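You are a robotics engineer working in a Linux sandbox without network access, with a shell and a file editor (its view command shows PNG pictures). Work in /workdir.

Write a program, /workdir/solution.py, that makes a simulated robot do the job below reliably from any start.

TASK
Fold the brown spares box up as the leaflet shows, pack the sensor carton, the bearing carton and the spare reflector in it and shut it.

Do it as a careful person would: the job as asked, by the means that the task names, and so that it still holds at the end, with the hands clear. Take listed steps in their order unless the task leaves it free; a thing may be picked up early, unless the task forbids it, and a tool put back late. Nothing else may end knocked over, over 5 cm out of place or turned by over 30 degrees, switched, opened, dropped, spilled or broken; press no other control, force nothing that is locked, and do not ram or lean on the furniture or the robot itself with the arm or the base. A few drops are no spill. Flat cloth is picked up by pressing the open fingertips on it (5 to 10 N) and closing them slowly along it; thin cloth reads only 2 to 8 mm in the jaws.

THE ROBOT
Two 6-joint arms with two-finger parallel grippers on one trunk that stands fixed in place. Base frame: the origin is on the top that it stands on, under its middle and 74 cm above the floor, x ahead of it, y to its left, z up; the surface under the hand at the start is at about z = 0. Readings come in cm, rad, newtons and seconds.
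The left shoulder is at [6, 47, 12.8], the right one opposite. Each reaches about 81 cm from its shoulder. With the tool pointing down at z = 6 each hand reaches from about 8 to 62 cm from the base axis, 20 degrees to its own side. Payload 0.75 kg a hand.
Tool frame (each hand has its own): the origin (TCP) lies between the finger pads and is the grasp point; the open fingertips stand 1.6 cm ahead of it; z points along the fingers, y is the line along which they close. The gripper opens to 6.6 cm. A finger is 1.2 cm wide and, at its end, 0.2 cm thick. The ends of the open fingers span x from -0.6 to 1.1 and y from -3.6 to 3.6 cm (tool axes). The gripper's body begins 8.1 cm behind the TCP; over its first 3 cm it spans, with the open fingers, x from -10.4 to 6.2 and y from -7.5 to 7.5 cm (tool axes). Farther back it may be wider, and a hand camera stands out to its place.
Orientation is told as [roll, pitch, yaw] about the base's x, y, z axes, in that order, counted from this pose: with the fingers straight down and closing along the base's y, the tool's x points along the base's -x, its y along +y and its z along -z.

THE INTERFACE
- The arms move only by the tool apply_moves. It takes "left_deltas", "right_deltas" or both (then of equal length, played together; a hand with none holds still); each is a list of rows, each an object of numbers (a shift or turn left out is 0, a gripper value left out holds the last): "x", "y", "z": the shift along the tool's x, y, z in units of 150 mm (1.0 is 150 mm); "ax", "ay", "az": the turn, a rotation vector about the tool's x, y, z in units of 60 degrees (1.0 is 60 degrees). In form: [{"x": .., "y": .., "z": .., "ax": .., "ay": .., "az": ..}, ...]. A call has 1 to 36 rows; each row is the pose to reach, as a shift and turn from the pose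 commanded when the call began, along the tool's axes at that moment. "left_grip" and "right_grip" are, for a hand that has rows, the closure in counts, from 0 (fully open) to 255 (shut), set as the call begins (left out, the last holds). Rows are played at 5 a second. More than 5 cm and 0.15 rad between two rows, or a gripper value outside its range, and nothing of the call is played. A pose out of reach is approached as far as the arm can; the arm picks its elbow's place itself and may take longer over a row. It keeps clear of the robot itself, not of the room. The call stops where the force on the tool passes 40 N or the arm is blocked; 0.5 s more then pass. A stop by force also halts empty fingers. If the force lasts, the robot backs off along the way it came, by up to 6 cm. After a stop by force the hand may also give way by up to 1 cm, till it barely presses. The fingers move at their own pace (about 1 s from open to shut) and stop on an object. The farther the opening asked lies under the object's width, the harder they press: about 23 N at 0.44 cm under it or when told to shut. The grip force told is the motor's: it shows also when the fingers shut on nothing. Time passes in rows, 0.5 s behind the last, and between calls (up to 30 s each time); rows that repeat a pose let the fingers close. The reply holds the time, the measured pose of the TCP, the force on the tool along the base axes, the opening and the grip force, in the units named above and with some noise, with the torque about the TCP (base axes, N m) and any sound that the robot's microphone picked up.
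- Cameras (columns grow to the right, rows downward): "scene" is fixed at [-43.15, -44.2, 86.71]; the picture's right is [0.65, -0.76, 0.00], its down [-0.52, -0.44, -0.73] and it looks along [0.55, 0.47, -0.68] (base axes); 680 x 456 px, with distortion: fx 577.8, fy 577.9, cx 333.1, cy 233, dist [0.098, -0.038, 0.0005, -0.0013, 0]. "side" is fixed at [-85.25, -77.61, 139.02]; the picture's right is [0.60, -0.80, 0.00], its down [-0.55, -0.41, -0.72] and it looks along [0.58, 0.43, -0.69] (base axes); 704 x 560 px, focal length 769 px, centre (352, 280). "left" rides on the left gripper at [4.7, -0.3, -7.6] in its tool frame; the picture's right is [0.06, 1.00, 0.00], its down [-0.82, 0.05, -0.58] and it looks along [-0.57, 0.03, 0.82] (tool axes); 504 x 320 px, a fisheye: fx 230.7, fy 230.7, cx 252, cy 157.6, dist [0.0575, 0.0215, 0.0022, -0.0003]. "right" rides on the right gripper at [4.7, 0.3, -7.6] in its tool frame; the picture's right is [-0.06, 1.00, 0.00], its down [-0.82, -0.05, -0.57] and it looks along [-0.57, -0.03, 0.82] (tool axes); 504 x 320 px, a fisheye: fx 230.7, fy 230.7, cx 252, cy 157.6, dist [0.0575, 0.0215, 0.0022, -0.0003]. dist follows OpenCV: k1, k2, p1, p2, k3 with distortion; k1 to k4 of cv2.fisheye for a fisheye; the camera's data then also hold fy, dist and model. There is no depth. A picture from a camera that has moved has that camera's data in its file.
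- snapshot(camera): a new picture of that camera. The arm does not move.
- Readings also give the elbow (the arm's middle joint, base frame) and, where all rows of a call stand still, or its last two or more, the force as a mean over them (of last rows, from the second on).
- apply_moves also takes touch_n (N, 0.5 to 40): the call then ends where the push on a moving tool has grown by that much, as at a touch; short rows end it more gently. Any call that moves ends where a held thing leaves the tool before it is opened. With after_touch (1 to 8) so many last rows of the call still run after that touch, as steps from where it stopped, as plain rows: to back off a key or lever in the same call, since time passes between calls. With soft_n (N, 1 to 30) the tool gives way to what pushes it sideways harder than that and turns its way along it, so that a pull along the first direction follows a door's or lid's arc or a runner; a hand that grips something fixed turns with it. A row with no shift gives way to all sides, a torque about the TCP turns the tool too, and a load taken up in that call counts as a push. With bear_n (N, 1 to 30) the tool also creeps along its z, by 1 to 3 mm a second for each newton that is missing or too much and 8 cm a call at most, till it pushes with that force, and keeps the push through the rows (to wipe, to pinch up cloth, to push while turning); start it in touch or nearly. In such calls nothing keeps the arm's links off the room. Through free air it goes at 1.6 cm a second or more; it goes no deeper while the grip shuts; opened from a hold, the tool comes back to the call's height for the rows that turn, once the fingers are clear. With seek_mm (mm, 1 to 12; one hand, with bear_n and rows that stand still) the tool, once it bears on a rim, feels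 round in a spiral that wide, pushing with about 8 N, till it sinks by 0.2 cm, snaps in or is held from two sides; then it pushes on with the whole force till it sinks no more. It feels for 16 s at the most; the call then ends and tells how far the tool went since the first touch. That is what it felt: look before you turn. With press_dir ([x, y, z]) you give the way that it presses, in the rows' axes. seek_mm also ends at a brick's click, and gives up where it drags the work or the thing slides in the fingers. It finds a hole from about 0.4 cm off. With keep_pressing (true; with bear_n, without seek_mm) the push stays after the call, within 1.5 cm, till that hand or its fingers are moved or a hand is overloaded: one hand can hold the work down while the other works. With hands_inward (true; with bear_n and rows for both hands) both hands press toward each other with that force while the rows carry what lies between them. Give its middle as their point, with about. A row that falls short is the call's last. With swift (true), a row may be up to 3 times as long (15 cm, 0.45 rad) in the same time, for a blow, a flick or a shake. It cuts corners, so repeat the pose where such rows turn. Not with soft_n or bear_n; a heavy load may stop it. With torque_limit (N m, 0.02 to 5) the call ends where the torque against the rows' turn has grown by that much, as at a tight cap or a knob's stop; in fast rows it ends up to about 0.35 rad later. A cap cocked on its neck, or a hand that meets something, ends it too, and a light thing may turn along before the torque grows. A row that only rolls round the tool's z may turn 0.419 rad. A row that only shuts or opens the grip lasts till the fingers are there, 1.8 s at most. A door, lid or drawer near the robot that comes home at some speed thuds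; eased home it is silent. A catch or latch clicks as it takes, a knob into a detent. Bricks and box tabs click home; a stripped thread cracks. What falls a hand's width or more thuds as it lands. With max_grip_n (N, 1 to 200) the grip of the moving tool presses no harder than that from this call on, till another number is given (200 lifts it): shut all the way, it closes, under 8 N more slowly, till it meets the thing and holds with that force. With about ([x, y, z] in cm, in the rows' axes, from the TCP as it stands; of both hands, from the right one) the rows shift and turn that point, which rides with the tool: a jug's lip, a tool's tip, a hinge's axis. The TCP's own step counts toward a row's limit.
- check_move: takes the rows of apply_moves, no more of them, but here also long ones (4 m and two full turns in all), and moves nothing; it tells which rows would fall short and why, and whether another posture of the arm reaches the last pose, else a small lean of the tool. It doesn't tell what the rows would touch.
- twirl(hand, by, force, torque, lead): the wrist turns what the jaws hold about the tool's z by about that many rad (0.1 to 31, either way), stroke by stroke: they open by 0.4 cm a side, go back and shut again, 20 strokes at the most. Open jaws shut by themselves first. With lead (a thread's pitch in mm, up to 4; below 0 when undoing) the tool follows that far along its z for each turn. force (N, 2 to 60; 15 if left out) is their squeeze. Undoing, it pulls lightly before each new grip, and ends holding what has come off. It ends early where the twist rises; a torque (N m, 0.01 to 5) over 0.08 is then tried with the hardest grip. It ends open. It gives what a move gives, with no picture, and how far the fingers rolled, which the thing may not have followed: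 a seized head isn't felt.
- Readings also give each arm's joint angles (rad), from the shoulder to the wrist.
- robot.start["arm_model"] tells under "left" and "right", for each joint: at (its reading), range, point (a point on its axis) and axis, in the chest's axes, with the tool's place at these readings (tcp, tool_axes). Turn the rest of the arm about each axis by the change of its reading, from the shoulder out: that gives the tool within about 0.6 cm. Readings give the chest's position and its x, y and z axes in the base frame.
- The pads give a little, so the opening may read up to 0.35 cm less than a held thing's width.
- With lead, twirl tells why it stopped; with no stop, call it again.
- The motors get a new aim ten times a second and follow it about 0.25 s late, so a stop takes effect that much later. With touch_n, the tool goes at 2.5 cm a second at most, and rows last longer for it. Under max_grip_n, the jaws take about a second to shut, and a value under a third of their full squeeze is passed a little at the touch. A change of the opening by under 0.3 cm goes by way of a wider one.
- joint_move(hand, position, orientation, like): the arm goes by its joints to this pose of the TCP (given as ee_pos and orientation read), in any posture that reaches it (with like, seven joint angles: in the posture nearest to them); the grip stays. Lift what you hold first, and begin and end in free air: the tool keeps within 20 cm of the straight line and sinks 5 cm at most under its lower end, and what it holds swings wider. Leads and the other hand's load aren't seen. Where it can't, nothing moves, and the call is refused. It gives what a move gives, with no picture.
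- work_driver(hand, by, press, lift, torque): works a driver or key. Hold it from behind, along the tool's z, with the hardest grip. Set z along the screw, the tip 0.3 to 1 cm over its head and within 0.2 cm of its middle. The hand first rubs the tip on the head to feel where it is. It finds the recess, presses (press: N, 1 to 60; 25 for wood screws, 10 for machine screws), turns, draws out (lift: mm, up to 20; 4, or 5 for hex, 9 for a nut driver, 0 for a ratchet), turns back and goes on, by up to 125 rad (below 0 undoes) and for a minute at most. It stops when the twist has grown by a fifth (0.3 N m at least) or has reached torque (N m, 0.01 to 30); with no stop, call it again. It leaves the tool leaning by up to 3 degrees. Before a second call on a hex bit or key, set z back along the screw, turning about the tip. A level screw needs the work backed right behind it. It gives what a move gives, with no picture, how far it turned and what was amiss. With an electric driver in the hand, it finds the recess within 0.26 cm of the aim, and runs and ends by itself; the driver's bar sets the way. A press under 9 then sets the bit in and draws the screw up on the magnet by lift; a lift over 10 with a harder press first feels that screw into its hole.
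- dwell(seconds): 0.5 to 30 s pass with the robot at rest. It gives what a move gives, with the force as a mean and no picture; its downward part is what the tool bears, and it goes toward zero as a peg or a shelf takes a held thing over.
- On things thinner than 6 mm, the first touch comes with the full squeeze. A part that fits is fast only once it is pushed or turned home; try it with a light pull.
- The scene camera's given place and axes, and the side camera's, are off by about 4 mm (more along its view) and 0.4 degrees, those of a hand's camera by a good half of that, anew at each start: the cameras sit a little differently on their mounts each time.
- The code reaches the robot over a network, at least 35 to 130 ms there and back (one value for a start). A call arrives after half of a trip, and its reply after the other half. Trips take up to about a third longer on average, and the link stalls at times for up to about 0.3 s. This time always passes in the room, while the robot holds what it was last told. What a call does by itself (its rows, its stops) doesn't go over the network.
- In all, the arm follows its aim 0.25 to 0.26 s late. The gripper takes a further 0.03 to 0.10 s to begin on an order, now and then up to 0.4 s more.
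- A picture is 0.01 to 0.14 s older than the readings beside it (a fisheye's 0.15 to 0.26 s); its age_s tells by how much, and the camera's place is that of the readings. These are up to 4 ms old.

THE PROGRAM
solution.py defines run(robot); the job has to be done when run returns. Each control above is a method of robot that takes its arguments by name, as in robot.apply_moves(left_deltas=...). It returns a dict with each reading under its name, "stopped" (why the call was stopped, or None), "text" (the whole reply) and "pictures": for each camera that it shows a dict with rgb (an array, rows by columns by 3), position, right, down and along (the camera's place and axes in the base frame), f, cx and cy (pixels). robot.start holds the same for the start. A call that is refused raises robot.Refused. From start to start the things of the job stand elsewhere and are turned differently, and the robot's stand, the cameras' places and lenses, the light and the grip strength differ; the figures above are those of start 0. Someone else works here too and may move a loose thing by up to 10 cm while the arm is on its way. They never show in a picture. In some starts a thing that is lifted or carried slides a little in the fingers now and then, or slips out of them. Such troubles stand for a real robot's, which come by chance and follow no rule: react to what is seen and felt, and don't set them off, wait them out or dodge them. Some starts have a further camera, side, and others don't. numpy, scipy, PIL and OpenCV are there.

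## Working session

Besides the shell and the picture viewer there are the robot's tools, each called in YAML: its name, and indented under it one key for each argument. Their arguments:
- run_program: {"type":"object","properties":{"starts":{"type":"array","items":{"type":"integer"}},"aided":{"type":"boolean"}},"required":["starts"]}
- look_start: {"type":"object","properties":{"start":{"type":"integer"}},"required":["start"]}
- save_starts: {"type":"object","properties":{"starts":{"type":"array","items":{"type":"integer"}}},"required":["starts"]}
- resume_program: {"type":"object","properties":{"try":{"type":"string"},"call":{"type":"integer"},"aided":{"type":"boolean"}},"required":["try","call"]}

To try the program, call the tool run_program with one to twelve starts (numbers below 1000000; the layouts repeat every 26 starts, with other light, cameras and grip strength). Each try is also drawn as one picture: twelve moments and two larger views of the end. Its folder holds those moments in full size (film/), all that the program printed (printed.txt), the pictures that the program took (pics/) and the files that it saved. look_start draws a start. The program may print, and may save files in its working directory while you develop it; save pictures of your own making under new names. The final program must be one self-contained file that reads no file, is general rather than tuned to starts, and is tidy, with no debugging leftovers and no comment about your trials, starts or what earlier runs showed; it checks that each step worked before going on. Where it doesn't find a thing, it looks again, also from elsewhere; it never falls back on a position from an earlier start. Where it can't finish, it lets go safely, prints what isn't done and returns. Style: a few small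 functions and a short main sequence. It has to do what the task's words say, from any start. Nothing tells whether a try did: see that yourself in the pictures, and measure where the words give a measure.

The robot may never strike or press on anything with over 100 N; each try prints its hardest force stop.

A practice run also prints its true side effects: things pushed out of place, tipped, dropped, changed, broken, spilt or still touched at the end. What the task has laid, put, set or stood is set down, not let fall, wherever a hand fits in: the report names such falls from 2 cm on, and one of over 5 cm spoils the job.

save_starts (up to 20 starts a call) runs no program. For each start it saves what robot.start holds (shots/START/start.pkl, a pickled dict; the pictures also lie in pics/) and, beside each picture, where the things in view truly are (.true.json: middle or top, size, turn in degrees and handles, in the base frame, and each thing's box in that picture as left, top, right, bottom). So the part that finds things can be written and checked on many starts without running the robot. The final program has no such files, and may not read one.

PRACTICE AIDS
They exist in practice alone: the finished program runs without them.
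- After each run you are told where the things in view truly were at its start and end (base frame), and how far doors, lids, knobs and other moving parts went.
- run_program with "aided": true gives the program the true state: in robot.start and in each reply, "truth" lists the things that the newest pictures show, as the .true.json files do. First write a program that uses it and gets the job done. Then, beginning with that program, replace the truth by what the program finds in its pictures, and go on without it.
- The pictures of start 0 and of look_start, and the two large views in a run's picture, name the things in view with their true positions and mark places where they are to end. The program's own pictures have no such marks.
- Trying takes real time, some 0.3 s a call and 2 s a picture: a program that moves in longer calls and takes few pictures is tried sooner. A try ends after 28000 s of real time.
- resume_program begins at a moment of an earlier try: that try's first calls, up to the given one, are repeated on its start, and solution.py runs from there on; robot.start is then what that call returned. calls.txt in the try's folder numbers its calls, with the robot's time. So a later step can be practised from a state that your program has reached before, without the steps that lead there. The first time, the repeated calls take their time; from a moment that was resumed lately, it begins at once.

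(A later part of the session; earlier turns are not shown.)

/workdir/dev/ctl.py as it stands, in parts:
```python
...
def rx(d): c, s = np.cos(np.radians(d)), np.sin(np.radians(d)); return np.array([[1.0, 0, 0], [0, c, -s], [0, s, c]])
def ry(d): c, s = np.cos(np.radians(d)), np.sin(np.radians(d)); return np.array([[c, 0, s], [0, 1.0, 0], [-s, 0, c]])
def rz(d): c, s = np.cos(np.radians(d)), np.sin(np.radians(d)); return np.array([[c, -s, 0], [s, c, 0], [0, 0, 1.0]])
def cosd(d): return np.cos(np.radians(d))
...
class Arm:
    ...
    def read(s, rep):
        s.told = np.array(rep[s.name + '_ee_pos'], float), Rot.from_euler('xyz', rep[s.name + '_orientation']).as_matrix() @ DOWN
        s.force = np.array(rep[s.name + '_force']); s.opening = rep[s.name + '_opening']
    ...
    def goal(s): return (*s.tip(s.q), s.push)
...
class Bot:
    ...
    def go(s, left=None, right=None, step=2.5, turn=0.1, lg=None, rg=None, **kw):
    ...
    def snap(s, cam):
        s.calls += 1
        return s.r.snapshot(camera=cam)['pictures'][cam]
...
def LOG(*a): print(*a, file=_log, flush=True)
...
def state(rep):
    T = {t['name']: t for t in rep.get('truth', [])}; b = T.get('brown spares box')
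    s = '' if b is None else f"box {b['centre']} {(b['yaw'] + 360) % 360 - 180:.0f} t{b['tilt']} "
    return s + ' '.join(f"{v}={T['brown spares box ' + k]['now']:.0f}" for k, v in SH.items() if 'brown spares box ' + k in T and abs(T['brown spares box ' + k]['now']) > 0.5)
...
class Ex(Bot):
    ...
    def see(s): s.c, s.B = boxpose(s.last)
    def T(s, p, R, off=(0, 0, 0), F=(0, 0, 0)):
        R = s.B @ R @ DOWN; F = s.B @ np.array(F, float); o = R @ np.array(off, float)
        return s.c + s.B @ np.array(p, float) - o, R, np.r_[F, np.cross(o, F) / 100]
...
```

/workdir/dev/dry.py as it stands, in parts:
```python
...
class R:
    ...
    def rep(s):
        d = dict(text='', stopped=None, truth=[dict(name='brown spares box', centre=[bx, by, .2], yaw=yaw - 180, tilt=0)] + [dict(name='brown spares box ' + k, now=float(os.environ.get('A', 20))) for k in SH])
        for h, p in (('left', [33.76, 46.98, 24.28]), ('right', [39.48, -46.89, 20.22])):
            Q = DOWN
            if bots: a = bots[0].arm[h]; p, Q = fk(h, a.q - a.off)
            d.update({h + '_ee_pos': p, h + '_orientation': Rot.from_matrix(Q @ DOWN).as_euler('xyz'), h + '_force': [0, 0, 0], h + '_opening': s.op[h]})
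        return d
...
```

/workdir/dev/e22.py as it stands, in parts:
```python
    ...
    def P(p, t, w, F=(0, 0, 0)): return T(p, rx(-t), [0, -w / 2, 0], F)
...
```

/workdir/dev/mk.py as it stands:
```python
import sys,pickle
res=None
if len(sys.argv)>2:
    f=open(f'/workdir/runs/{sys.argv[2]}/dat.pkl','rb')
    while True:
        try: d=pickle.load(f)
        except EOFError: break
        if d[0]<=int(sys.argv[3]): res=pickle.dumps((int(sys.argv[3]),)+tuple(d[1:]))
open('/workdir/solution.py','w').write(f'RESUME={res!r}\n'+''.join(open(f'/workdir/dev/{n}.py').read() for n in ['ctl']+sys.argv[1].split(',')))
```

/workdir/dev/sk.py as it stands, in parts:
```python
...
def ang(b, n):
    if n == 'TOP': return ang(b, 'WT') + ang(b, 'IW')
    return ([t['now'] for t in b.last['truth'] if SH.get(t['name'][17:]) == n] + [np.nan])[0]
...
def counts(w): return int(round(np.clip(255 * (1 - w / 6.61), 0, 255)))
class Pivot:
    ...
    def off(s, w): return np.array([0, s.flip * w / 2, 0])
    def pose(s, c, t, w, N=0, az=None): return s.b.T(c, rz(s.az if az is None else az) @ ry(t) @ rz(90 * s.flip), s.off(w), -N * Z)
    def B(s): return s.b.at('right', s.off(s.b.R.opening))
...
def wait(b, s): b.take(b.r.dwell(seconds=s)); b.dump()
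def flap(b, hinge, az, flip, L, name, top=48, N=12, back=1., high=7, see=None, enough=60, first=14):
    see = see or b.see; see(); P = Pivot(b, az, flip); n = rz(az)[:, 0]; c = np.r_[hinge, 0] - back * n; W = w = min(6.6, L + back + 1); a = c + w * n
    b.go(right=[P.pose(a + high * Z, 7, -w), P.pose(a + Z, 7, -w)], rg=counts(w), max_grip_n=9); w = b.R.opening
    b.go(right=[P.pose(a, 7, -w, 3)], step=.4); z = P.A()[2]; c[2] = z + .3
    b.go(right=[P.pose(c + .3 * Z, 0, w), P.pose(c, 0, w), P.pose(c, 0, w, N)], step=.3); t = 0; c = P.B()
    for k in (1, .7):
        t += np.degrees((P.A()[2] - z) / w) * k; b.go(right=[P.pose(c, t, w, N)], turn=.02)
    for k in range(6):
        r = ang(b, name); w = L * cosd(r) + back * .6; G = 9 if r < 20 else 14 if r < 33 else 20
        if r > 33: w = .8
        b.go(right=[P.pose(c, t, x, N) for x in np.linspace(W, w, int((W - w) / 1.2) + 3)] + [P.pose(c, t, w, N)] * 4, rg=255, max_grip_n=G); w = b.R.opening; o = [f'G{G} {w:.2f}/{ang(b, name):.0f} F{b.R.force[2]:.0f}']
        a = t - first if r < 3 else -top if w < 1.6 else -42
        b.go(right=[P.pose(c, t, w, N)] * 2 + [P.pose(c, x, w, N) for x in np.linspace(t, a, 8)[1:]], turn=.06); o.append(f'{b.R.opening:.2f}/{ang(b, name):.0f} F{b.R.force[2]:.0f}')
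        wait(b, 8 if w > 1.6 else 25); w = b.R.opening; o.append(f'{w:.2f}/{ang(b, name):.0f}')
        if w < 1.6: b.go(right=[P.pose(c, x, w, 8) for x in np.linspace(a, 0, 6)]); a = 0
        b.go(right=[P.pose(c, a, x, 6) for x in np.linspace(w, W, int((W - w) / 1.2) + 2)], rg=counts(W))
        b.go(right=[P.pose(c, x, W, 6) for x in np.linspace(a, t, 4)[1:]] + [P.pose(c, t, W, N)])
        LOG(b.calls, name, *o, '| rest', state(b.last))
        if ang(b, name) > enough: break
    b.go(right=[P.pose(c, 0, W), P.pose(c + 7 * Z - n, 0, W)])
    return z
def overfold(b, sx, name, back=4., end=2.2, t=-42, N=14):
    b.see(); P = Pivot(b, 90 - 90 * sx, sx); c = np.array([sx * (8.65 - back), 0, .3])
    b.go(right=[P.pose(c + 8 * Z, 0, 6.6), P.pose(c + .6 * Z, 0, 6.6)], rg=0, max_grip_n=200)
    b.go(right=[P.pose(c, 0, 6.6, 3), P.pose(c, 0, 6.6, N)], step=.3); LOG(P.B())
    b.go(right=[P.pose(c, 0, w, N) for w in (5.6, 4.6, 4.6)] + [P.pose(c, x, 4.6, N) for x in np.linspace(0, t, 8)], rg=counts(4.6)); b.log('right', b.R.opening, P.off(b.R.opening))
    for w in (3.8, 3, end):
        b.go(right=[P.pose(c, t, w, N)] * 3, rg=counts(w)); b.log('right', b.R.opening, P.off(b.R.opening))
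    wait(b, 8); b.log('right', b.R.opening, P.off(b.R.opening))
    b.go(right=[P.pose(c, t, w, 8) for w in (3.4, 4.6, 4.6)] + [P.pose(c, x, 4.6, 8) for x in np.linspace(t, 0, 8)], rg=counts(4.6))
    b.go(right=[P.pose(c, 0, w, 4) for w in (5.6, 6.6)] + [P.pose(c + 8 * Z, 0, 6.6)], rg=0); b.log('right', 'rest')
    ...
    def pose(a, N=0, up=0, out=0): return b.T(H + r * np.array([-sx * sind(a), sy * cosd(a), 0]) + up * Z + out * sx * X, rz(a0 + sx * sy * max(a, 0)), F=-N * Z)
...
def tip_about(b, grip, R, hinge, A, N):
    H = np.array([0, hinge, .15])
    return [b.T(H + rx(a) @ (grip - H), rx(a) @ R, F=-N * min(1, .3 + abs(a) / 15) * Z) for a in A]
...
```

resume_program:
  try: "040_start0"
  call: 126
  aided: true

```text
start 0: the program ran to its end; ended at 472 s after 9 calls; force stops 0; side effects: spares box front is still touched; spares box inner is still touched; picture: runs/041_start0/film.png
truly, at the start (base frame, cm): brown spares box middle [19.5, -9.6, 0.2], turned -175.0 degrees; sensor carton middle [10.7, 32.7, 1.5], turned -14.0 degrees; brown spares box inside top [19.5, -9.7, 0.3], turned -175.0 degrees; bearing carton middle [8.3, 25.0, 1.4], turned -14.0 degrees; spare reflector middle [5.9, 17.4, 1.3], turned -21.0 degrees; orange wiper middle [35.2, 45.7, 1.9], its own corners [[25.3, 43.6, 2.6], [26.5, 51.3, 0.1], [45.1, 55.6, 0.1], [32.3, 41.2, 1.0]], 28% lying open; brown spares box lid flap middle [22.2, -39.7, 0.2], turned to 0.0 degrees (shut 90.0, open 0.0); brown spares box left lid wing middle [31.4, -29.5, 0.2], turned to 0.0 degrees (shut 90.0, open 0.0); blue t-shirt middle [57.2, 47.6, 4.6], its own corners (two of the hem, then the upper outer ends) [[47.3, 51.9, 0.2], [50.5, 50.0, 0.1], [47.5, 43.6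, 3.1], [47.5, 45.1, 0.4]], the middle of its top edge [63.0, 45.4, 7.9], 13% lying open; brown spares box lid middle [21.3, -30.1, 0.2], turned to 0.0 degrees (shut 90.0, open 0.0); brown spares box left back ear middle [31.4, -19.0, 0.2], turned to 0.0 degrees (shut 90.0, open 0.0); brown spares box right lid wing middle [11.4, -31.3, 0.2], turned to 0.0 degrees (shut 90.0, open 0.0); brown spares box back wall middle [20.4, -20.1, 0.2], turned to -0.0 degrees (shut 90.0, open 0.0); spares tray middle [8.3, 25.0, 0.7], turned -17.0 degrees; brown spares box left side middle [30.5, -8.6, 0.2], turned to 0.0 degrees (shut 90.0, open 0.0); leaflet middle [48.7, -5.2, 13.3], turned -106.0 degrees
truly, at the end (base frame, cm): brown spares box middle [17.2, -11.9, 0.2], turned 180.0 degrees; sensor carton middle [10.7, 32.7, 1.5], turned -14.0 degrees; brown spares box inside top [17.2, -12.1, 0.4], turned 180.0 degrees; bearing carton middle [8.3, 25.0, 1.4], turned -14.0 degrees; spare reflector middle [5.9, 17.4, 1.3], turned -21.0 degrees; brown spares box inner wall middle [17.3, -5.1, 3.1], turned to 90.7 degrees (shut 90.0, open 0.0); brown spares box front wall middle [17.3, -3.7, 2.7], turned to 88.5 degrees (shut 90.0, open 0.0); brown spares box wall top middle [17.3, -4.0, 5.2], turned to 72.0 degrees (shut 90.0, open 0.0); brown spares box right front ear middle [11.5, -4.1, 2.8], turned to 89.5 degrees (shut 90.0, open 0.0); brown spares box left front ear middle [23.1, -4.2, 2.8], turned to 89.5 degrees (shut 90.0, open 0.0); brown spares box right side middle [8.5, -11.9, 2.6], turned to 87.9 degrees (shut 90.0, open 0.0); brown spares box left side middle [26.0, -12.0, 2.6], turned to 87.9 degrees (shut 90.0, open 0.0); brown spares box right back ear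 middle [11.1, -19.8, 2.7], turned to 87.6 degrees (shut 90.0, open 0.0); brown spares box left back ear middle [23.2, -19.9, 2.7], turned to 87.7 degrees (shut 90.0, open 0.0); brown spares box lid middle [17.1, -32.6, 0.2], turned to 0.1 degrees (shut 90.0, open 0.0); brown spares box back wall middle [17.2, -22.5, 0.2], turned to 0.2 degrees (shut 90.0, open 0.0)
truly, parts that move: brown spares box lid flap turns from 90 (shut) to 0 (open) degrees: 0 at the start, 0 to 0 on the way, 0 at the end; brown spares box left lid wing turns from 90 (shut) to 0 (open) degrees: 0 at the start, 0 to 0 on the way, 0 at the end; brown spares box lid turns from 90 (shut) to 0 (open) degrees: 0 at the start, -0.1 to 0.1 on the way, 0.1 at the end; brown spares box left back ear turns from 90 (shut) to 0 (open) degrees: 0 at the start, 0 to 87.8 on the way, 87.7 at the end; brown spares box right lid wing turns from 90 (shut) to 0 (open) degrees: 0 at the start, 0 to 0 on the way, 0 at the end; brown spares box back wall turns from 90 (shut) to 0 (open) degrees: -0 at the start, -0 to 0.9 on the way, 0.2 at the end; brown spares box left side turns from 90 (shut) to 0 (open) degrees: 0 at the start, 0 to 92 on the way, 87.9 at the end; brown spares box inner wall turns from 90 (shut) to 0 (open) degrees: 6.6 at the start, 5.2 to 101 on the way, 90.7 at the end
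```

```bash
cd /workdir && ./lg "" 7000
```

```text
127 ease 2.29 l [-0.13  4.37  5.31] e [-0.13  0.01 -0.7 ] F [ 2 -3  1] box [16.9, -12.8, 0.2] 0 t0 S+=87 S-=87 FE+=101 FE-=101 BE+=88 BE-=88 FW=82 WT=87 IW=6
128 wide 5.22 l [-0.43  4.43  5.64] e [-0.43  0.09 -0.37] F [ 0 -5  4] box [16.8, -13.6, 0.2] 0 t0 S+=86 S-=86 FE+=90 FE-=90 BE+=88 BE-=88 FW=74 WT=86 IW=8
129 190 4.9 l [-0.27  4.33  4.66] e [-0.26  0.1   0.27] F [-1  3 13] box [16.8, -13.6, 0.2] 0 t0 S+=90 S-=90 FE+=91 FE-=91 BE+=88 BE-=88 FW=75 WT=89 IW=21
130 210 4.03 l [-0.25  4.31  3.72] e [-0.25 -0.25  0.38] F [-1 -3 14] box [16.8, -13.4, 0.2] 0 t0 S+=92 S-=92 FE+=95 FE-=95 BE+=88 BE-=88 FW=81 WT=72 IW=50
131 230 2.93 l [-0.2   5.79  2.08] e [-0.19  0.32 -0.32] F [0 0 2] box [16.8, -12.4, 0.2] 0 t0 S+=89 S-=89 FE+=89 FE-=89 BE+=88 BE-=88 FW=87 WT=76 IW=70
132 250 2.03 l [-0.13  6.68  1.28] e [-0.13  0.26 -0.55] F [ 0 -5  3] box [16.9, -12.3, 0.2] 0 t0 S+=89 S-=89 FE+=90 FE-=90 BE+=88 BE-=88 FW=89 WT=87 IW=76
133 shut 1.68 l [0.04 7.06 1.44] e [ 0.04  0.15 -0.16] F [ 0 -4  1] box [17.2, -12.1, 0.2] 0 t1 S+=89 S-=89 FE+=90 FE-=90 BE+=88 BE-=88 FW=89 WT=80 IW=86 BW=1
134 shut 1.28 l [0.07 7.38 1.5 ] e [ 0.08  0.27 -0.1 ] F [ 0 -1  1] box [17.2, -12.2, 0.3] 0 t1 S+=88 S-=88 FE+=90 FE-=90 BE+=88 BE-=88 FW=89 WT=72 IW=101 BW=1
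135 rest 1.97 l [0.1  7.   1.74] e [0.1  0.18 0.01] F [ 1 -3 -1] box [17.2, -11.9, 0.2] 0 t0 S+=88 S-=88 FE+=90 FE-=90 BE+=88 BE-=88 FW=88 WT=72 IW=91
```

```bash
cd /workdir && cat > dev/e24.py <<'E'
def main(robot):
    b = Ex(robot); T = b.T
    def log(tag): b.log('left', f'{tag} {b.L.opening} g{b.last["left_grasp_force"]}', [0, -b.L.opening / 2, 0]); LOG([l for l in b.last['text'].split('\n') if not l.startswith(('time_s', 'left', 'right', 'chest'))])
    for k in range(4): wait(b, 3); log('shut')
    b.go(left=[T([0, 8, 1.5], rx(-2), F=-12 * Z)] * 5); log('down')
    b.go(left=[T([0, 8, 1.7], rx(-2))] * 3, lg=counts(2)); log('rest')
    b.go(left=[T([0, 8, 1.7], rx(-2))] * 3, lg=counts(3)); log('rest'); b.snap('left')
E
python dev/mk.py sk,e24 041_start0 134
```

```text
(no output)
```

resume_program:
  try: "041_start0"
  call: 134
  aided: true

```text
start 0: the program ran to its end; ended at 489 s after 8 calls; force stops 0; side effects: none; picture: runs/042_start0/film.png
truly, at the start (base frame, cm): brown spares box middle [19.5, -9.6, 0.2], turned -175.0 degrees; sensor carton middle [10.7, 32.7, 1.5], turned -14.0 degrees; brown spares box inside top [19.5, -9.7, 0.3], turned -175.0 degrees; bearing carton middle [8.3, 25.0, 1.4], turned -14.0 degrees; spare reflector middle [5.9, 17.4, 1.3], turned -21.0 degrees; orange wiper middle [35.2, 45.7, 1.9], its own corners [[25.3, 43.6, 2.6], [26.5, 51.3, 0.1], [45.1, 55.6, 0.1], [32.3, 41.2, 1.0]], 28% lying open; brown spares box lid flap middle [22.2, -39.7, 0.2], turned to 0.0 degrees (shut 90.0, open 0.0); brown spares box left lid wing middle [31.4, -29.5, 0.2], turned to 0.0 degrees (shut 90.0, open 0.0); blue t-shirt middle [57.2, 47.6, 4.6], its own corners (two of the hem, then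 the upper outer ends) [[47.3, 51.9, 0.2], [50.5, 50.0, 0.1], [47.5, 43.6, 3.1], [47.5, 45.1, 0.4]], the middle of its top edge [63.0, 45.4, 7.9], 13% lying open; brown spares box lid middle [21.3, -30.1, 0.2], turned to 0.0 degrees (shut 90.0, open 0.0); brown spares box left back ear middle [31.4, -19.0, 0.2], turned to 0.0 degrees (shut 90.0, open 0.0); brown spares box right lid wing middle [11.4, -31.3, 0.2], turned to 0.0 degrees (shut 90.0, open 0.0); brown spares box back wall middle [20.4, -20.1, 0.2], turned to -0.0 degrees (shut 90.0, open 0.0); spares tray middle [8.3, 25.0, 0.7], turned -17.0 degrees; brown spares box left side middle [30.5, -8.6, 0.2], turned to 0.0 degrees (shut 90.0, open 0.0); leaflet middle [48.7, -5.2, 13.3], turned -106.0 degrees
truly, at the end (base frame, cm): brown spares box middle [17.1, -11.3, 0.2], turned 179.0 degrees; sensor carton middle [10.7, 32.7, 1.5], turned -14.0 degrees; brown spares box inside top [17.1, -11.5, 0.3], turned 179.0 degrees; bearing carton middle [8.3, 25.0, 1.4], turned -14.0 degrees; spare reflector middle [5.9, 17.4, 1.3], turned -21.0 degrees; brown spares box inner wall middle [17.2, -3.9, 2.8], turned to 104.1 degrees (shut 90.0, open 0.0); brown spares box front wall middle [17.3, -3.2, 2.6], turned to 89.6 degrees (shut 90.0, open 0.0); brown spares box wall top middle [17.3, -3.5, 5.0], turned to 74.7 degrees (shut 90.0, open 0.0); brown spares box right front ear middle [11.5, -3.4, 2.6], turned to 89.6 degrees (shut 90.0, open 0.0); brown spares box left side middle [25.9, -11.5, 2.6], turned to 88.5 degrees (shut 90.0, open 0.0); brown spares box right side middle [8.4, -11.2, 2.6], turned to 88.5 degrees (shut 90.0, open 0.0); brown spares box left back ear middle [23.1, -19.4, 2.6], turned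 to 87.7 degrees (shut 90.0, open 0.0); brown spares box right back ear middle [11.0, -19.2, 2.6], turned to 87.6 degrees (shut 90.0, open 0.0); brown spares box lid middle [16.9, -32.0, 0.2], turned to 0.1 degrees (shut 90.0, open 0.0); brown spares box back wall middle [17.0, -21.9, 0.2], turned to -0.2 degrees (shut 90.0, open 0.0); brown spares box left lid wing middle [26.9, -32.4, 0.2], turned to 0.1 degrees (shut 90.0, open 0.0)
truly, parts that move: brown spares box lid flap turns from 90 (shut) to 0 (open) degrees: 0 at the start, 0 to 0 on the way, 0 at the end; brown spares box left lid wing turns from 90 (shut) to 0 (open) degrees: 0 at the start, 0 to 0.1 on the way, 0.1 at the end; brown spares box lid turns from 90 (shut) to 0 (open) degrees: 0 at the start, -0.3 to 0.1 on the way, 0.1 at the end; brown spares box left back ear turns from 90 (shut) to 0 (open) degrees: 0 at the start, 0 to 87.8 on the way, 87.7 at the end; brown spares box right lid wing turns from 90 (shut) to 0 (open) degrees: 0 at the start, 0 to 0 on the way, 0 at the end; brown spares box back wall turns from 90 (shut) to 0 (open) degrees: -0 at the start, -1.2 to 0.9 on the way, -0.2 at the end; brown spares box left side turns from 90 (shut) to 0 (open) degrees: 0 at the start, 0 to 92 on the way, 88.5 at the end; brown spares box inner wall turns from 90 (shut) to 0 (open) degrees: 5.2 at the start, 5.2 to 106.9 on the way, 104.1 at the end
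```

```bash
cd /workdir && ./lg "" 7000
```

```text
135 shut 0.84 g23.4 l [-0.19  7.07  1.5 ] e [ 0.11  0.34 -0.1 ] F [ 1 -2 -1] box [17.2, -12.4, 0.5] 0 t1 S+=88 S-=88 FE-=90 BE+=88 BE-=88 FW=90 WT=73 IW=107 BW=-1
[]
136 shut 0.84 g23.1 l [-0.18  7.1   1.48] e [ 0.12  0.37 -0.12] F [ 1 -1 -1] box [17.2, -12.3, 0.5] 0 t1 S+=88 S-=88 FE-=90 BE+=88 BE-=88 FW=90 WT=73 IW=107 BW=-1
[]
137 shut 0.84 g22.8 l [-0.18  7.12  1.47] e [ 0.12  0.39 -0.12] F [ 1 -1 -1] box [17.2, -12.3, 0.5] 0 t1 S+=88 S-=88 FE-=90 BE+=88 BE-=88 FW=90 WT=73 IW=107 BW=-1
[]
138 shut 0.84 g23.4 l [-0.19  7.13  1.45] e [ 0.11  0.4  -0.14] F [0 0 0] box [17.3, -12.3, 0.4] 0 t1 S+=88 S-=88 FE-=90 BE+=88 BE-=88 FW=90 WT=73 IW=107 BW=-1
[]
139 down 0.84 g22.2 l [-0.28  7.69  1.24] e [-0.28  0.11 -0.27] F [-1 -6 11] box [17.1, -11.8, 0.4] -1 t2 S+=88 S-=88 FE-=90 BE+=88 BE-=88 FW=90 WT=74 IW=106 BW=-1
[]
140 rest 2.03 g0.0 l [0.   7.45 1.45] e [ 0.01  0.47 -0.28] F [ 0  0 -2] box [17.1, -11.3, 0.2] -1 t0 S+=88 S-=88 FE-=90 BE+=88 BE-=88 FW=90 WT=75 IW=104
[]
141 rest 3.04 g0.1 l [0.01 6.92 1.52] e [ 0.02  0.44 -0.22] F [-1 -1 -2] box [17.1, -11.3, 0.2] -1 t0 S+=88 S-=88 FE-=90 BE+=88 BE-=88 FW=90 WT=75 IW=104
[]
```

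```bash
cd /workdir; cat > dev/e25.py <<'E'
def main(robot):
    b = Ex(robot); T = b.T
    def log(tag): b.log('left', f'{tag}')
    LOG([k for k in b.last]); LOG(b.last['text'][-300:])
    b.go(left=[T([0, 8, 7], rx(-2))]); b.go(left=[T([0, 7.7, 7], rx(-10) @ rz(-90))], lg=255)
    for N in (3, 8, 14):
        b.go(left=[T([0, 7.6, 5.1], rx(-10) @ rz(-90), F=-N * Z)] * 5, step=.4); log(N)
    wait(b, 8); log('held')
    b.go(left=[T([0, 8, 9], rx(-10) @ rz(-90)), T([0, 45, 20], rx(-10))]); log('rest'); b.see()
    g = np.array([0, 7.8, 2.2]); R = rz(0)
    b.go(right=[T([0, 0, 12], rz(90)), T(g + 6 * Z, R), T(g, R)], rg=counts(4)); b.go(right=[T(g, R)] * 6, rg=255); b.log('right', b.R.opening); b.snap('right'); b.snap('scene')
E
python dev/mk.py sk,e25 042_start0 141
```

```text
(no output)
```

resume_program:
  try: "042_start0"
  call: 141
  aided: true

```text
start 0: the program ran to its end; ended at 521 s after 11 calls; force stops 0; side effects: spares box front is still touched; spares box inner is still touched; picture: runs/043_start0/film.png
truly, at the start (base frame, cm): brown spares box middle [19.5, -9.6, 0.2], turned -175.0 degrees; sensor carton middle [10.7, 32.7, 1.5], turned -14.0 degrees; brown spares box inside top [19.5, -9.7, 0.3], turned -175.0 degrees; bearing carton middle [8.3, 25.0, 1.4], turned -14.0 degrees; spare reflector middle [5.9, 17.4, 1.3], turned -21.0 degrees; orange wiper middle [35.2, 45.7, 1.9], its own corners [[25.3, 43.6, 2.6], [26.5, 51.3, 0.1], [45.1, 55.6, 0.1], [32.3, 41.2, 1.0]], 28% lying open; brown spares box lid flap middle [22.2, -39.7, 0.2], turned to 0.0 degrees (shut 90.0, open 0.0); brown spares box left lid wing middle [31.4, -29.5, 0.2], turned to 0.0 degrees (shut 90.0, open 0.0); blue t-shirt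 middle [57.2, 47.6, 4.6], its own corners (two of the hem, then the upper outer ends) [[47.3, 51.9, 0.2], [50.5, 50.0, 0.1], [47.5, 43.6, 3.1], [47.5, 45.1, 0.4]], the middle of its top edge [63.0, 45.4, 7.9], 13% lying open; brown spares box lid middle [21.3, -30.1, 0.2], turned to 0.0 degrees (shut 90.0, open 0.0); brown spares box left back ear middle [31.4, -19.0, 0.2], turned to 0.0 degrees (shut 90.0, open 0.0); brown spares box right lid wing middle [11.4, -31.3, 0.2], turned to 0.0 degrees (shut 90.0, open 0.0); brown spares box back wall middle [20.4, -20.1, 0.2], turned to -0.0 degrees (shut 90.0, open 0.0); spares tray middle [8.3, 25.0, 0.7], turned -17.0 degrees; brown spares box left side middle [30.5, -8.6, 0.2], turned to 0.0 degrees (shut 90.0, open 0.0); leaflet middle [48.7, -5.2, 13.3], turned -106.0 degrees
truly, at the end (base frame, cm): brown spares box middle [17.2, -11.3, 0.2], turned 179.0 degrees; sensor carton middle [10.7, 32.7, 1.5], turned -14.0 degrees; brown spares box inside top [17.2, -11.5, 0.3], turned 179.0 degrees; bearing carton middle [8.3, 25.0, 1.4], turned -14.0 degrees; spare reflector middle [5.9, 17.4, 1.3], turned -21.0 degrees; brown spares box inner wall middle [17.2, -3.8, 2.7], turned to 100.0 degrees (shut 90.0, open 0.0); brown spares box front wall middle [17.3, -3.1, 2.6], turned to 89.6 degrees (shut 90.0, open 0.0); brown spares box wall top middle [17.2, -3.5, 5.0], turned to 80.5 degrees (shut 90.0, open 0.0); brown spares box left side middle [25.9, -11.4, 2.6], turned to 88.8 degrees (shut 90.0, open 0.0); brown spares box right side middle [8.5, -11.2, 2.6], turned to 88.8 degrees (shut 90.0, open 0.0); brown spares box left back ear middle [23.1, -19.3, 2.6], turned to 87.7 degrees (shut 90.0, open 0.0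); brown spares box right back ear middle [11.1, -19.2, 2.6], turned to 87.6 degrees (shut 90.0, open 0.0); brown spares box back wall middle [17.0, -21.9, 0.2], turned to -0.2 degrees (shut 90.0, open 0.0); spares tray middle [8.3, 25.0, 0.7], turned -17.0 degrees; orange wiper middle [35.2, 45.7, 1.9], its own corners [[25.3, 43.6, 2.6], [26.5, 51.3, 0.1], [45.1, 55.6, 0.1], [32.3, 41.2, 1.0]], 28% lying open; brown spares box lid middle [16.9, -31.9, 0.2], turned to 0.1 degrees (shut 90.0, open 0.0)
truly, parts that move: brown spares box lid flap turns from 90 (shut) to 0 (open) degrees: 0 at the start, 0 to 0.1 on the way, 0.1 at the end; brown spares box left lid wing turns from 90 (shut) to 0 (open) degrees: 0 at the start, 0 to 0.1 on the way, 0.1 at the end; brown spares box lid turns from 90 (shut) to 0 (open) degrees: 0 at the start, -0.3 to 0.2 on the way, 0.1 at the end; brown spares box left back ear turns from 90 (shut) to 0 (open) degrees: 0 at the start, 0 to 87.7 on the way, 87.7 at the end; brown spares box right lid wing turns from 90 (shut) to 0 (open) degrees: 0 at the start, 0 to 0 on the way, 0 at the end; brown spares box back wall turns from 90 (shut) to 0 (open) degrees: -0 at the start, -1.2 to 0.9 on the way, -0.2 at the end; brown spares box left side turns from 90 (shut) to 0 (open) degrees: 0 at the start, 0 to 88.8 on the way, 88.8 at the end; brown spares box inner wall turns from 90 (shut) to 0 (open) degrees: 101 at the start, 98.7 to 106.9 on the way, 100 at the end
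```

```bash
cd /workdir && ./lg "" 7000
```

```text
['stopped', 'text', 'time_s', 'left_ee_pos', 'left_orientation', 'left_force', 'left_mean force', 'left_torque', 'left_opening', 'left_grasp_force', 'left_joint angles', 'left_elbow', 'right_ee_pos', 'right_orientation',
ing: 0.0
right_grasp_force: 18.1
right_joint angles: [0.977, -0.552, 0.0, 2.281, 0.08, 1.243, -0.579]
right_elbow: [0.09, -55.79, 41.5]
left joints allow a turn about the tool's z of: [4.363, -1.571]
chest position: [0.01, -0.01, 12.81]
chest axes: [[1.0, 0.0, 0.0], [0.0, 1.0, 0.0], [0.0, 0.0, 1.0]]
144 3 l [-0.02  7.87  4.94] e [-0.02  0.27 -0.16] F [-1  4  8] box [17.2, -11.4, 0.2] -1 t0 S+=89 S-=89 BE+=88 BE-=88 FW=90 WT=80 IW=99
  !! ['heard: click, click']
145 8 l [-0.02  7.83  4.94] e [-0.02  0.23 -0.16] F [-1  2 16] box [17.2, -11.4, 0.2] -1 t0 S+=89 S-=89 BE+=88 BE-=88 FW=90 WT=80 IW=99
146 14 l [-0.05  7.8   4.94] e [-0.05  0.2  -0.16] F [ 0  1 27] box [17.2, -11.4, 0.2] -1 t0 S+=89 S-=89 BE+=88 BE-=88 FW=91 WT=80 IW=99
147 held l [-0.04  7.79  4.93] e [-0.04  0.19 -0.17] F [-1  1 26] box [17.2, -11.4, 0.2] -1 t0 S+=89 S-=89 BE+=88 BE-=88 FW=90 WT=80 IW=99
148 rest l [-0.2  45.06 19.63] e [-0.2   0.06 -0.37] F [ 1 -2  1] box [17.2, -11.0, 0.2] -1 t0 S+=89 S-=89 BE+=88 BE-=88 WT=80
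150 0.84 r [0.   7.52 2.04] e [ 0.   -0.28 -0.16] F [1 1 4] box [17.2, -11.3, 0.2] -1 t0 S+=89 S-=89 BE+=88 BE-=88 FW=90 WT=80 IW=100
```

```bash
cd /workdir; cat > dev/e26.py <<'E'
def lidsee(b):
    t = [t for t in b.last['truth'] if t['name'] == 'brown spares box lid']
    if t: b.see(); b.c = np.r_[t[0]['centre'][:2], 0] + b.B @ [0, 20.6, 0]
def main(robot):
    b = Ex(robot); T = b.T; g = np.array([0, 7.8, 2.2]); R = rz(0)
    b.c, b.B = np.array([17., -2, 0]), rz(0); b.go(right=[T(g, R)], step=1); b.log('right', 'carried')
    for A in ((5, 10, 20, 30), (40, 50, 60), (70, 80, 88, 94)): b.go(right=tip_about(b, g, R, -8.15, A, 4)); b.log('right', A[-1])
    wait(b, 8); b.log('right', 'held'); b.snap('scene')
    b.go(right=tip_about(b, g, R, -8.15, (80, 65, 52), 1)); p, Q, _ = b.R.goal()
    b.go(right=[(p, Q)] * 3 + [(p - 6 * Q[:, 2], Q)], rg=counts(4)); b.log('right', 'rest')
    b.go(right=[T([0, -20, 16], rz(90))]); b.snap('right'); see = lambda: lidsee(b); see(); LOG(b.c)
    flap(b, [8.25, -22], 0, 1, 3.92, 'W+', see=see, top=40)
    flap(b, [-8.25, -22], 180, -1, 3.92, 'W-', see=see, top=40)
    flap(b, [0, -28.25], -90, 1, 4, 'FL', see=see, top=48); b.snap('scene')
E
sed -i 's/wait(b, 8 if w > 1.6 else 25)/wait(b, 8)/' dev/sk.py
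python dev/mk.py sk,e26 043_start0 150; A=70 W=0.3 python dev/dry.py 17 -11 0 | tail
```

```text
Traceback (most recent call last):
  File "/workdir/dev/dry.py", line 35, in <module>
    r = R(); r.start = r.rep(); G['run'](r); print('calls', r.n, [l for l in open('/tmp/log.txt') if 'LIMIT' in l])
                                ~~~~~~~~^^^
  File "<string>", line 41, in run
  File "<string>", line 213, in main
  File "<string>", line 213, in <lambda>
  File "<string>", line 205, in lidsee
KeyError: 'centre'
```

```bash
cd /workdir && sed -i "s/dict(name='brown spares box ' + k, now=/dict(name='brown spares box ' + k, centre=[bx, float(os.environ.get('LY', by)) - 20.6, .2], now=/" dev/dry.py;  LY=-2 A=70 W=0.3 python dev/dry.py 17 -11 0 | tail
```

```text
12 right leaflet 31.5
41 right low 1.1
calls 47 []
```

resume_program:
  try: "043_start0"
  call: 150
  aided: true

```text
start 0: the program ran to its end; ended at 798 s after 80 calls; force stops 0; side effects: none; picture: runs/044_start0/film.png
truly, at the start (base frame, cm): brown spares box middle [19.5, -9.6, 0.2], turned -175.0 degrees; sensor carton middle [10.7, 32.7, 1.5], turned -14.0 degrees; brown spares box inside top [19.5, -9.7, 0.3], turned -175.0 degrees; bearing carton middle [8.3, 25.0, 1.4], turned -14.0 degrees; spare reflector middle [5.9, 17.4, 1.3], turned -21.0 degrees; orange wiper middle [35.2, 45.7, 1.9], its own corners [[25.3, 43.6, 2.6], [26.5, 51.3, 0.1], [45.1, 55.6, 0.1], [32.3, 41.2, 1.0]], 28% lying open; brown spares box lid flap middle [22.2, -39.7, 0.2], turned to 0.0 degrees (shut 90.0, open 0.0); brown spares box left lid wing middle [31.4, -29.5, 0.2], turned to 0.0 degrees (shut 90.0, open 0.0); blue t-shirt middle [57.2, 47.6, 4.6], its own corners (two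 of the hem, then the upper outer ends) [[47.3, 51.9, 0.2], [50.5, 50.0, 0.1], [47.5, 43.6, 3.1], [47.5, 45.1, 0.4]], the middle of its top edge [63.0, 45.4, 7.9], 13% lying open; brown spares box lid middle [21.3, -30.1, 0.2], turned to 0.0 degrees (shut 90.0, open 0.0); brown spares box left back ear middle [31.4, -19.0, 0.2], turned to 0.0 degrees (shut 90.0, open 0.0); brown spares box right lid wing middle [11.4, -31.3, 0.2], turned to 0.0 degrees (shut 90.0, open 0.0); brown spares box back wall middle [20.4, -20.1, 0.2], turned to -0.0 degrees (shut 90.0, open 0.0); spares tray middle [8.3, 25.0, 0.7], turned -17.0 degrees; brown spares box left side middle [30.5, -8.6, 0.2], turned to 0.0 degrees (shut 90.0, open 0.0); leaflet middle [48.7, -5.2, 13.3], turned -106.0 degrees
truly, at the end (base frame, cm): brown spares box middle [13.6, -3.7, 4.4], turned -179.0 degrees; sensor carton middle [10.7, 32.7, 1.5], turned -14.0 degrees; brown spares box inside top [13.6, -3.9, 4.5], turned -179.0 degrees; bearing carton middle [8.3, 25.0, 1.4], turned -14.0 degrees; spare reflector middle [5.9, 17.4, 1.3], turned -21.0 degrees; brown spares box lid flap middle [14.1, -32.7, 0.2], turned to 0.4 degrees (shut 90.0, open 0.0); brown spares box lid middle [14.0, -23.1, 0.2], turned to -0.2 degrees (shut 90.0, open 0.0); brown spares box left lid wing middle [22.7, -23.2, 1.9], turned to 72.1 degrees (shut 90.0, open 0.0); brown spares box right lid wing middle [3.9, -23.6, 0.2], turned to 0.0 degrees (shut 90.0, open 0.0); brown spares box back wall middle [13.8, -13.0, 0.2], turned to 31.9 degrees (shut 90.0, open 0.0); brown spares box left back ear middle [19.8, -11.7, 2.3], turned to 86.4 degrees (shut 90.0, open 0.0); brown spares box right back ear middle [7.8,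 -11.9, 2.3], turned to 86.3 degrees (shut 90.0, open 0.0); spares tray middle [8.3, 25.0, 0.7], turned -17.0 degrees; orange wiper middle [35.2, 45.7, 1.9], its own corners [[25.3, 43.6, 2.6], [26.5, 51.3, 0.1], [45.1, 55.6, 0.1], [32.3, 41.2, 1.0]], 28% lying open; brown spares box left side middle [22.4, -4.8, 6.5], turned to 88.7 degrees (shut 90.0, open 0.0); brown spares box right side middle [5.0, -5.1, 6.5], turned to 88.7 degrees (shut 90.0, open 0.0)
truly, parts that move: brown spares box lid flap turns from 90 (shut) to 0 (open) degrees: 0 at the start, 0 to 0.4 on the way, 0.4 at the end; brown spares box left lid wing turns from 90 (shut) to 0 (open) degrees: 0 at the start, 0 to 123.5 on the way, 72.1 at the end; brown spares box lid turns from 90 (shut) to 0 (open) degrees: 0 at the start, -0.3 to 7.6 on the way, -0.2 at the end; brown spares box left back ear turns from 90 (shut) to 0 (open) degrees: 0 at the start, 0 to 89.3 on the way, 86.4 at the end; brown spares box right lid wing turns from 90 (shut) to 0 (open) degrees: 0 at the start, -0.1 to 1.2 on the way, 0 at the end; brown spares box back wall turns from 90 (shut) to 0 (open) degrees: -0 at the start, -0.7 to 86.7 on the way, 31.9 at the end; brown spares box left side turns from 90 (shut) to 0 (open) degrees: 0 at the start, 0 to 88.9 on the way, 88.7 at the end; brown spares box inner wall turns from 90 (shut) to 0 (open) degrees: 104.1 at the start, 98.7 to 104.1 on the way, 99.7 at the end
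```

```bash
cd /workdir && ./lg "" 7000 | sed 's/S+=89 S-=89//; s/BE+=88 BE-=88//'
```

```text
151 carried r [0.24 7.63 2.07] e [ 0.24 -0.17 -0.13] F [ 0 -5  0] box [17.0, -2.3, 0.2] 0 t0   FW=90 WT=80 IW=100 BW=-1
152 30 r [-0.05  4.18  9.05] e [-0.05 -0.46 -0.85] F [1 4 2] box [16.9, -4.1, 4.1] 0 t24   FW=90 WT=80 IW=100 BW=17 LID=8
153 60 r [-0.04 -2.31 14.14] e [-0.04 -0.36 -0.84] F [1 3 1] box [16.8, -7.5, 6.9] 1 t52   FW=90 WT=81 IW=100 BW=48 LID=4
154 94 r [  0.04 -11.26  16.08] e [0.04 0.04 0.16] F [ 0 -2 10] box [16.9, -11.9, 8.3] 1 t86  BE+=89 BE-=89 FW=90 WT=80 IW=100 BW=86
155 held r [  0.04 -11.36  16.05] e [ 0.04 -0.06  0.14] F [ 0 -2 11] box [16.9, -11.9, 8.3] 1 t87  BE+=89 BE-=89 FW=90 WT=80 IW=100 BW=87
158 rest r [ 0.13 -4.81 17.7 ] e [ 0.13 -0.13  0.03] F [ 0  2 -1] box [16.5, -4.3, 5.1] 2 t38   FW=90 WT=79 IW=100 BW=38 W+=1
[16.38 -2.61  0.  ]
170 W+ G9 4.67/1 F9 4.58/18 F12 4.58/18 | rest box [16.3, -4.3, 4.9] 1 t35   WT=79 BW=35 W+=5
175 W+ G9 4.29/6 F10 3.71/49 F12 3.68/50 | rest box [16.5, -4.2, 4.8] 0 t34   BW=34 W+=25
180 W+ G14 3.25/28 F12 3.13/74 F16 3.10/74 | rest box [16.2, -4.3, 4.7] 1 t34   BW=34 W+=41
186 W+ G20 0.23/84 F10 0.23/122 F16 0.23/124 | rest box [15.4, -4.3, 4.6] 0 t33   BW=33 W+=73
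198 W- G9 5.05/1 F19 2.35/0 F4 0.00/0 | rest box [13.0, -4.3, 4.4] -2 t32  BE+=87 BE-=87 WT=79 BW=32 W+=72
204 W- G9 0.00/0 F18 0.00/0 F19 0.00/0 | rest box [13.6, -4.2, 4.4] -2 t31  BE+=87 BE-=87 WT=79 BW=31 W+=72
210 W- G9 0.00/0 F21 0.00/0 F13 0.00/0 | rest box [13.4, -3.9, 4.4] 0 t32  BE+=87 BE-=87 WT=79 BW=32 W+=72
216 W- G9 0.00/0 F25 0.00/0 F12 0.00/0 | rest box [13.5, -3.6, 4.4] 1 t31  BE+=87 BE-=87 BW=31 W+=72
222 W- G9 0.00/-0 F19 0.00/0 F15 0.00/0 | rest box [13.6, -3.7, 4.4] 1 t31  BE+=87 BE-=86 BW=31 W+=72
228 W- G9 0.00/-0 F18 0.00/-0 F16 0.00/-0 | rest box [13.7, -3.6, 4.5] 1 t32  BE+=86 BE-=86 BW=32 W+=72
  !! ["right hand out of reach, approached as far as the arm can: row 18 (row 18: the arm would meet the robot's body; short by 1.4 cm and 0.0 rad)"]
```

```bash
cd /workdir; python - <<'E'
s=open('dev/sk.py').read()
a=s.index('def flap('); z=s.index('def overfold(')
s=s[:a]+'''def flap(b, hinge, az, flip, L, name, top=48, N=12, back=1., high=7, see=None, enough=60, first=13, inward=3):
    see = see or b.see; P = Pivot(b, az, flip); n = rz(az)[:, 0]; W = min(6.6, L + back + 1)
    for attempt in range(4):
        see(); c = np.r_[hinge, 0] - back * n; a = c + W * n
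        b.go(right=[P.pose(a + high * Z, 7, -W), P.pose(a + Z, 7, -W)], rg=counts(W), max_grip_n=9); w = b.R.opening
        b.go(right=[P.pose(a, 7, -w, 3)], step=.4); z = P.A()[2]; c[2] = z + .3
        b.go(right=[P.pose(c + .3 * Z, 0, w), P.pose(c, 0, w), P.pose(c, 0, w, N)], step=.3); t = 0; c = P.B()
        for k in (1, .7):
            t += np.degrees((P.A()[2] - z) / w) * k; b.go(right=[P.pose(c, t, w, N)], turn=.02)
        LOG('seat', f'z {z:.2f} t {t:.1f}', P.B(), P.A())
        for k in range(6):
            r = ang(b, name); w = L * cosd(r) + back * .6; G = 9 if r < 20 else 14 if r < 33 else 20; least = w - (1 if r < 3 else 2)
            if r > 33: w, least = .8, 0
            b.go(right=[P.pose(c, t, x, N) for x in np.linspace(W, w, int((W - w) / 1.2) + 3)] + [P.pose(c, t, w, N, inward)] * 4, rg=counts(least), max_grip_n=G); w = b.R.opening; o = [f'G{G} {w:.2f}/{ang(b, name):.0f} F{b.R.force[2]:.0f} A{P.A()[2]:.2f} g{b.last["right_grasp_force"]}']
            a = t - first if r < 3 else -top if w < 1.6 else -42
            b.go(right=[P.pose(c, t, w, N, inward)] * 2 + [P.pose(c, x, w, N, inward) for x in np.linspace(t, a, 8)[1:]], turn=.06); o.append(f'{b.R.opening:.2f}/{ang(b, name):.0f} F{b.R.force[2]:.0f} g{b.last["right_grasp_force"]}')
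            wait(b, 4 if w > 1.6 else 8); w = b.R.opening; o.append(f'{w:.2f}/{ang(b, name):.0f}'); slipped = ang(b, name) < r + 5
            if w < 1.6: b.go(right=[P.pose(c, x, w, 8) for x in np.linspace(a, 0, 6)]); a = 0
            b.go(right=[P.pose(c, a, x, 6) for x in np.linspace(w, W, int((W - w) / 1.2) + 2)], rg=counts(W))
            b.go(right=[P.pose(c, x, W, 6) for x in np.linspace(a, t, 4)[1:]] + [P.pose(c, t, W, N)])
            LOG(b.calls, name, *o, '| rest', ang(b, name), state(b.last)[:30])
            if slipped or ang(b, name) > enough: break
        b.go(right=[P.pose(c, 0, W), P.pose(c + 7 * Z - n, 0, W)])
        if not slipped: return
'''+s[z:]
s=s.replace("def pose(s, c, t, w, N=0, az=None): return s.b.T(c, rz(s.az if az is None else az) @ ry(t) @ rz(90 * s.flip), s.off(w), -N * Z)","def pose(s, c, t, w, N=0, I=0): return s.b.T(c, rz(s.az) @ ry(t) @ rz(90 * s.flip), s.off(w), -N * Z - I * rz(s.az)[:, 0])")
s+='''def lidsee(b):
    t = [t for t in b.last['truth'] if t['name'] == 'brown spares box lid']
    if t: b.see(); b.c = np.r_[t[0]['centre'][:2], 0] + b.B @ [0, 20.6, 0]
'''
open('dev/sk.py','w').write(s)
E
cat > dev/e27.py <<'E'
def main(robot):
    b = Ex(robot); T = b.T; see = lambda: lidsee(b); see()
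    b.go(right=[T([0, -17, 8], rx(10) @ rz(90)), T([0, -17, 1.3], rx(10) @ rz(90))], rg=255)
    b.go(right=[T([0, -17, .3], rx(10) @ rz(90), F=(0, 0, -4))], step=.4)
    b.c = np.array([19., 2, 0]); b.go(right=[T([0, -17, .3], rx(10) @ rz(90), F=(1.5, 1.5, -5))], step=.7); b.go(right=[T([0, -20, 8], rz(90))]); see(); LOG(b.c)
    flap(b, [-8.25, -22], 180, -1, 3.92, 'W-', see=see, top=40)
    flap(b, [0, -28.25], -90, 1, 4, 'FL', see=see, top=48); b.snap('scene'); b.log('right')
E
python dev/mk.py sk,e27 044_start0 187; LY=2 A=70 W=0.3 python dev/dry.py 19 -11 0 | tail -3
```

```text
Traceback (most recent call last):
  File "/workdir/dev/dry.py", line 35, in <module>
    r = R(); r.start = r.rep(); G['run'](r); print('calls', r.n, [l for l in open('/tmp/log.txt') if 'LIMIT' in l])
                                ~~~~~~~~^^^
  File "<string>", line 41, in run
  File "<string>", line 214, in main
  File "<string>", line 162, in flap
KeyError: 'right_grasp_force'
```

resume_program:
  try: "044_start0"
  call: 187
  aided: true

```text
start 0: the program ran to its end; ended at 805 s after 52 calls; force stops 1, the hardest at 44 N; side effects: spares box lid is still touched; spares box flap is still touched; picture: runs/045_start0/film.png
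truly, at the start (base frame, cm): brown spares box middle [19.5, -9.6, 0.2], turned -175.0 degrees; sensor carton middle [10.7, 32.7, 1.5], turned -14.0 degrees; brown spares box inside top [19.5, -9.7, 0.3], turned -175.0 degrees; bearing carton middle [8.3, 25.0, 1.4], turned -14.0 degrees; spare reflector middle [5.9, 17.4, 1.3], turned -21.0 degrees; orange wiper middle [35.2, 45.7, 1.9], its own corners [[25.3, 43.6, 2.6], [26.5, 51.3, 0.1], [45.1, 55.6, 0.1], [32.3, 41.2, 1.0]], 28% lying open; brown spares box lid flap middle [22.2, -39.7, 0.2], turned to 0.0 degrees (shut 90.0, open 0.0); brown spares box left lid wing middle [31.4, -29.5, 0.2], turned to 0.0 degrees (shut 90.0, open 0.0); blue t-shirt middle [57.2, 47.6, 4.6], its own corners (two of the hem, then the upper outer ends) [[47.3, 51.9, 0.2], [50.5, 50.0, 0.1], [47.5, 43.6, 3.1], [47.5, 45.1, 0.4]], the middle of its top edge [63.0, 45.4, 7.9], 13% lying open; brown spares box lid middle [21.3, -30.1, 0.2], turned to 0.0 degrees (shut 90.0, open 0.0); brown spares box left back ear middle [31.4, -19.0, 0.2], turned to 0.0 degrees (shut 90.0, open 0.0); brown spares box right lid wing middle [11.4, -31.3, 0.2], turned to 0.0 degrees (shut 90.0, open 0.0); brown spares box back wall middle [20.4, -20.1, 0.2], turned to -0.0 degrees (shut 90.0, open 0.0); spares tray middle [8.3, 25.0, 0.7], turned -17.0 degrees; brown spares box left side middle [30.5, -8.6, 0.2], turned to 0.0 degrees (shut 90.0, open 0.0); leaflet middle [48.7, -5.2, 13.3], turned -106.0 degrees
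truly, at the end (base frame, cm): brown spares box middle [19.2, -1.4, 4.8], turned -177.0 degrees; sensor carton middle [10.7, 32.7, 1.5], turned -14.0 degrees; brown spares box inside top [19.2, -1.6, 4.8], turned -177.0 degrees; bearing carton middle [8.3, 25.0, 1.4], turned -14.0 degrees; spare reflector middle [5.9, 17.4, 1.3], turned -21.0 degrees; brown spares box lid flap middle [20.4, -28.3, 2.1], turned to 87.2 degrees (shut 90.0, open 0.0); brown spares box lid middle [20.1, -20.6, 0.2], turned to -0.0 degrees (shut 90.0, open 0.0); brown spares box left lid wing middle [28.8, -20.5, 1.9], turned to 72.2 degrees (shut 90.0, open 0.0); brown spares box right lid wing middle [11.4, -21.3, 1.9], turned to 72.6 degrees (shut 90.0, open 0.0); brown spares box back wall middle [19.6, -10.5, 0.2], turned to 34.5 degrees (shut 90.0, open 0.0); brown spares box left back ear middle [25.5, -9.1, 2.3], turned to 86.9 degrees (shut 90.0, open 0.0); brown spares box right back ear middle [13.5, -9.6, 2.3], turned to 87.1 degrees (shut 90.0, open 0.0); spares tray middle [8.3, 25.0, 0.7], turned -17.0 degrees; brown spares box left side middle [27.9, -2.4, 6.8], turned to 88.7 degrees (shut 90.0, open 0.0); brown spares box right side middle [10.5, -3.2, 6.8], turned to 88.7 degrees (shut 90.0, open 0.0); orange wiper middle [35.2, 45.7, 1.9], its own corners [[25.3, 43.6, 2.6], [26.5, 51.3, 0.1], [45.1, 55.6, 0.1], [32.3, 41.2, 1.0]], 28% lying open
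truly, parts that move: brown spares box lid flap turns from 90 (shut) to 0 (open) degrees: 0 at the start, 0 to 87.2 on the way, 87.2 at the end; brown spares box left lid wing turns from 90 (shut) to 0 (open) degrees: 0 at the start, 0 to 123.5 on the way, 72.2 at the end; brown spares box lid turns from 90 (shut) to 0 (open) degrees: 0 at the start, -0.6 to 7.6 on the way, -0 at the end; brown spares box left back ear turns from 90 (shut) to 0 (open) degrees: 0 at the start, 0 to 89.3 on the way, 86.9 at the end; brown spares box right lid wing turns from 90 (shut) to 0 (open) degrees: 0 at the start, 0 to 123.7 on the way, 72.6 at the end; brown spares box back wall turns from 90 (shut) to 0 (open) degrees: -0 at the start, -0.7 to 86.7 on the way, 34.5 at the end; brown spares box left side turns from 90 (shut) to 0 (open) degrees: 0 at the start, 0 to 88.9 on the way, 88.7 at the end; brown spares box inner wall turns from 90 (shut) to 0 (open) degrees: 100 at the start, 99.7 to 100.5 on the way, 99.7 at the end
```

```bash
cd /workdir && ./lg "" 7000 | sed 's/S+=89 S-=89//; s/BE+=88 BE-=88//'
```

```text
[18.58  1.89  0.  ]
seat z -0.01 t 2.5 [ -7.24 -22.27   0.24] [-13.13 -22.25  -0.01]
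201 W- G9 5.02/2 F17 A0.07 g9.2 4.96/18 F21 g7.5 4.96/18 | rest 5.1 box [18.2, 0.6, 4.5] 3 t32 S+=
206 W- G9 4.96/6 F18 A0.06 g7.7 3.62/50 F9 g8.9 3.62/50 | rest 24.6 box [18.9, 0.6, 4.5] 3 t32 S+=
211 W- G14 3.28/26 F17 A0.12 g13.3 3.16/73 F17 g12.4 3.16/73 | rest 39.0 box [19.3, 0.7, 4.6] 3 t33 S+=
217 W- G20 0.20/86 F20 A0.22 g19.8 0.29/122 F17 g21.6 0.23/124 | rest 72.7 box [19.5, 0.7, 4.6] 3 t33 S+=
seat z -0.02 t 2.8 [ -0.27 -27.6    0.24] [ -0.27 -33.46  -0.04]
228 FL G9 4.67/1 F21 A0.05 g8.5 4.58/16 F19 g8.6 4.58/16 | rest 3.9 box [19.2, 0.1, 4.7] 3 t34 S+=
233 FL G9 4.61/6 F31 A0.06 g7.7 2.73/22 F1 g0.0 2.58/22 | rest 21.8 box [19.3, 0.4, 4.7] 3 t34 S+=
238 FL G14 3.39/24 F28 A0.10 g13.3 3.10/72 F15 g12.2 3.02/73 | rest 39.4 box [18.8, 0.8, 4.8] 4 t35 S+=
  !! ['stopped in row 8 (right hand): the force on the tool passed its limit at 44 N (the readings are from after the stop); the commanded pose is now the measured one']
```

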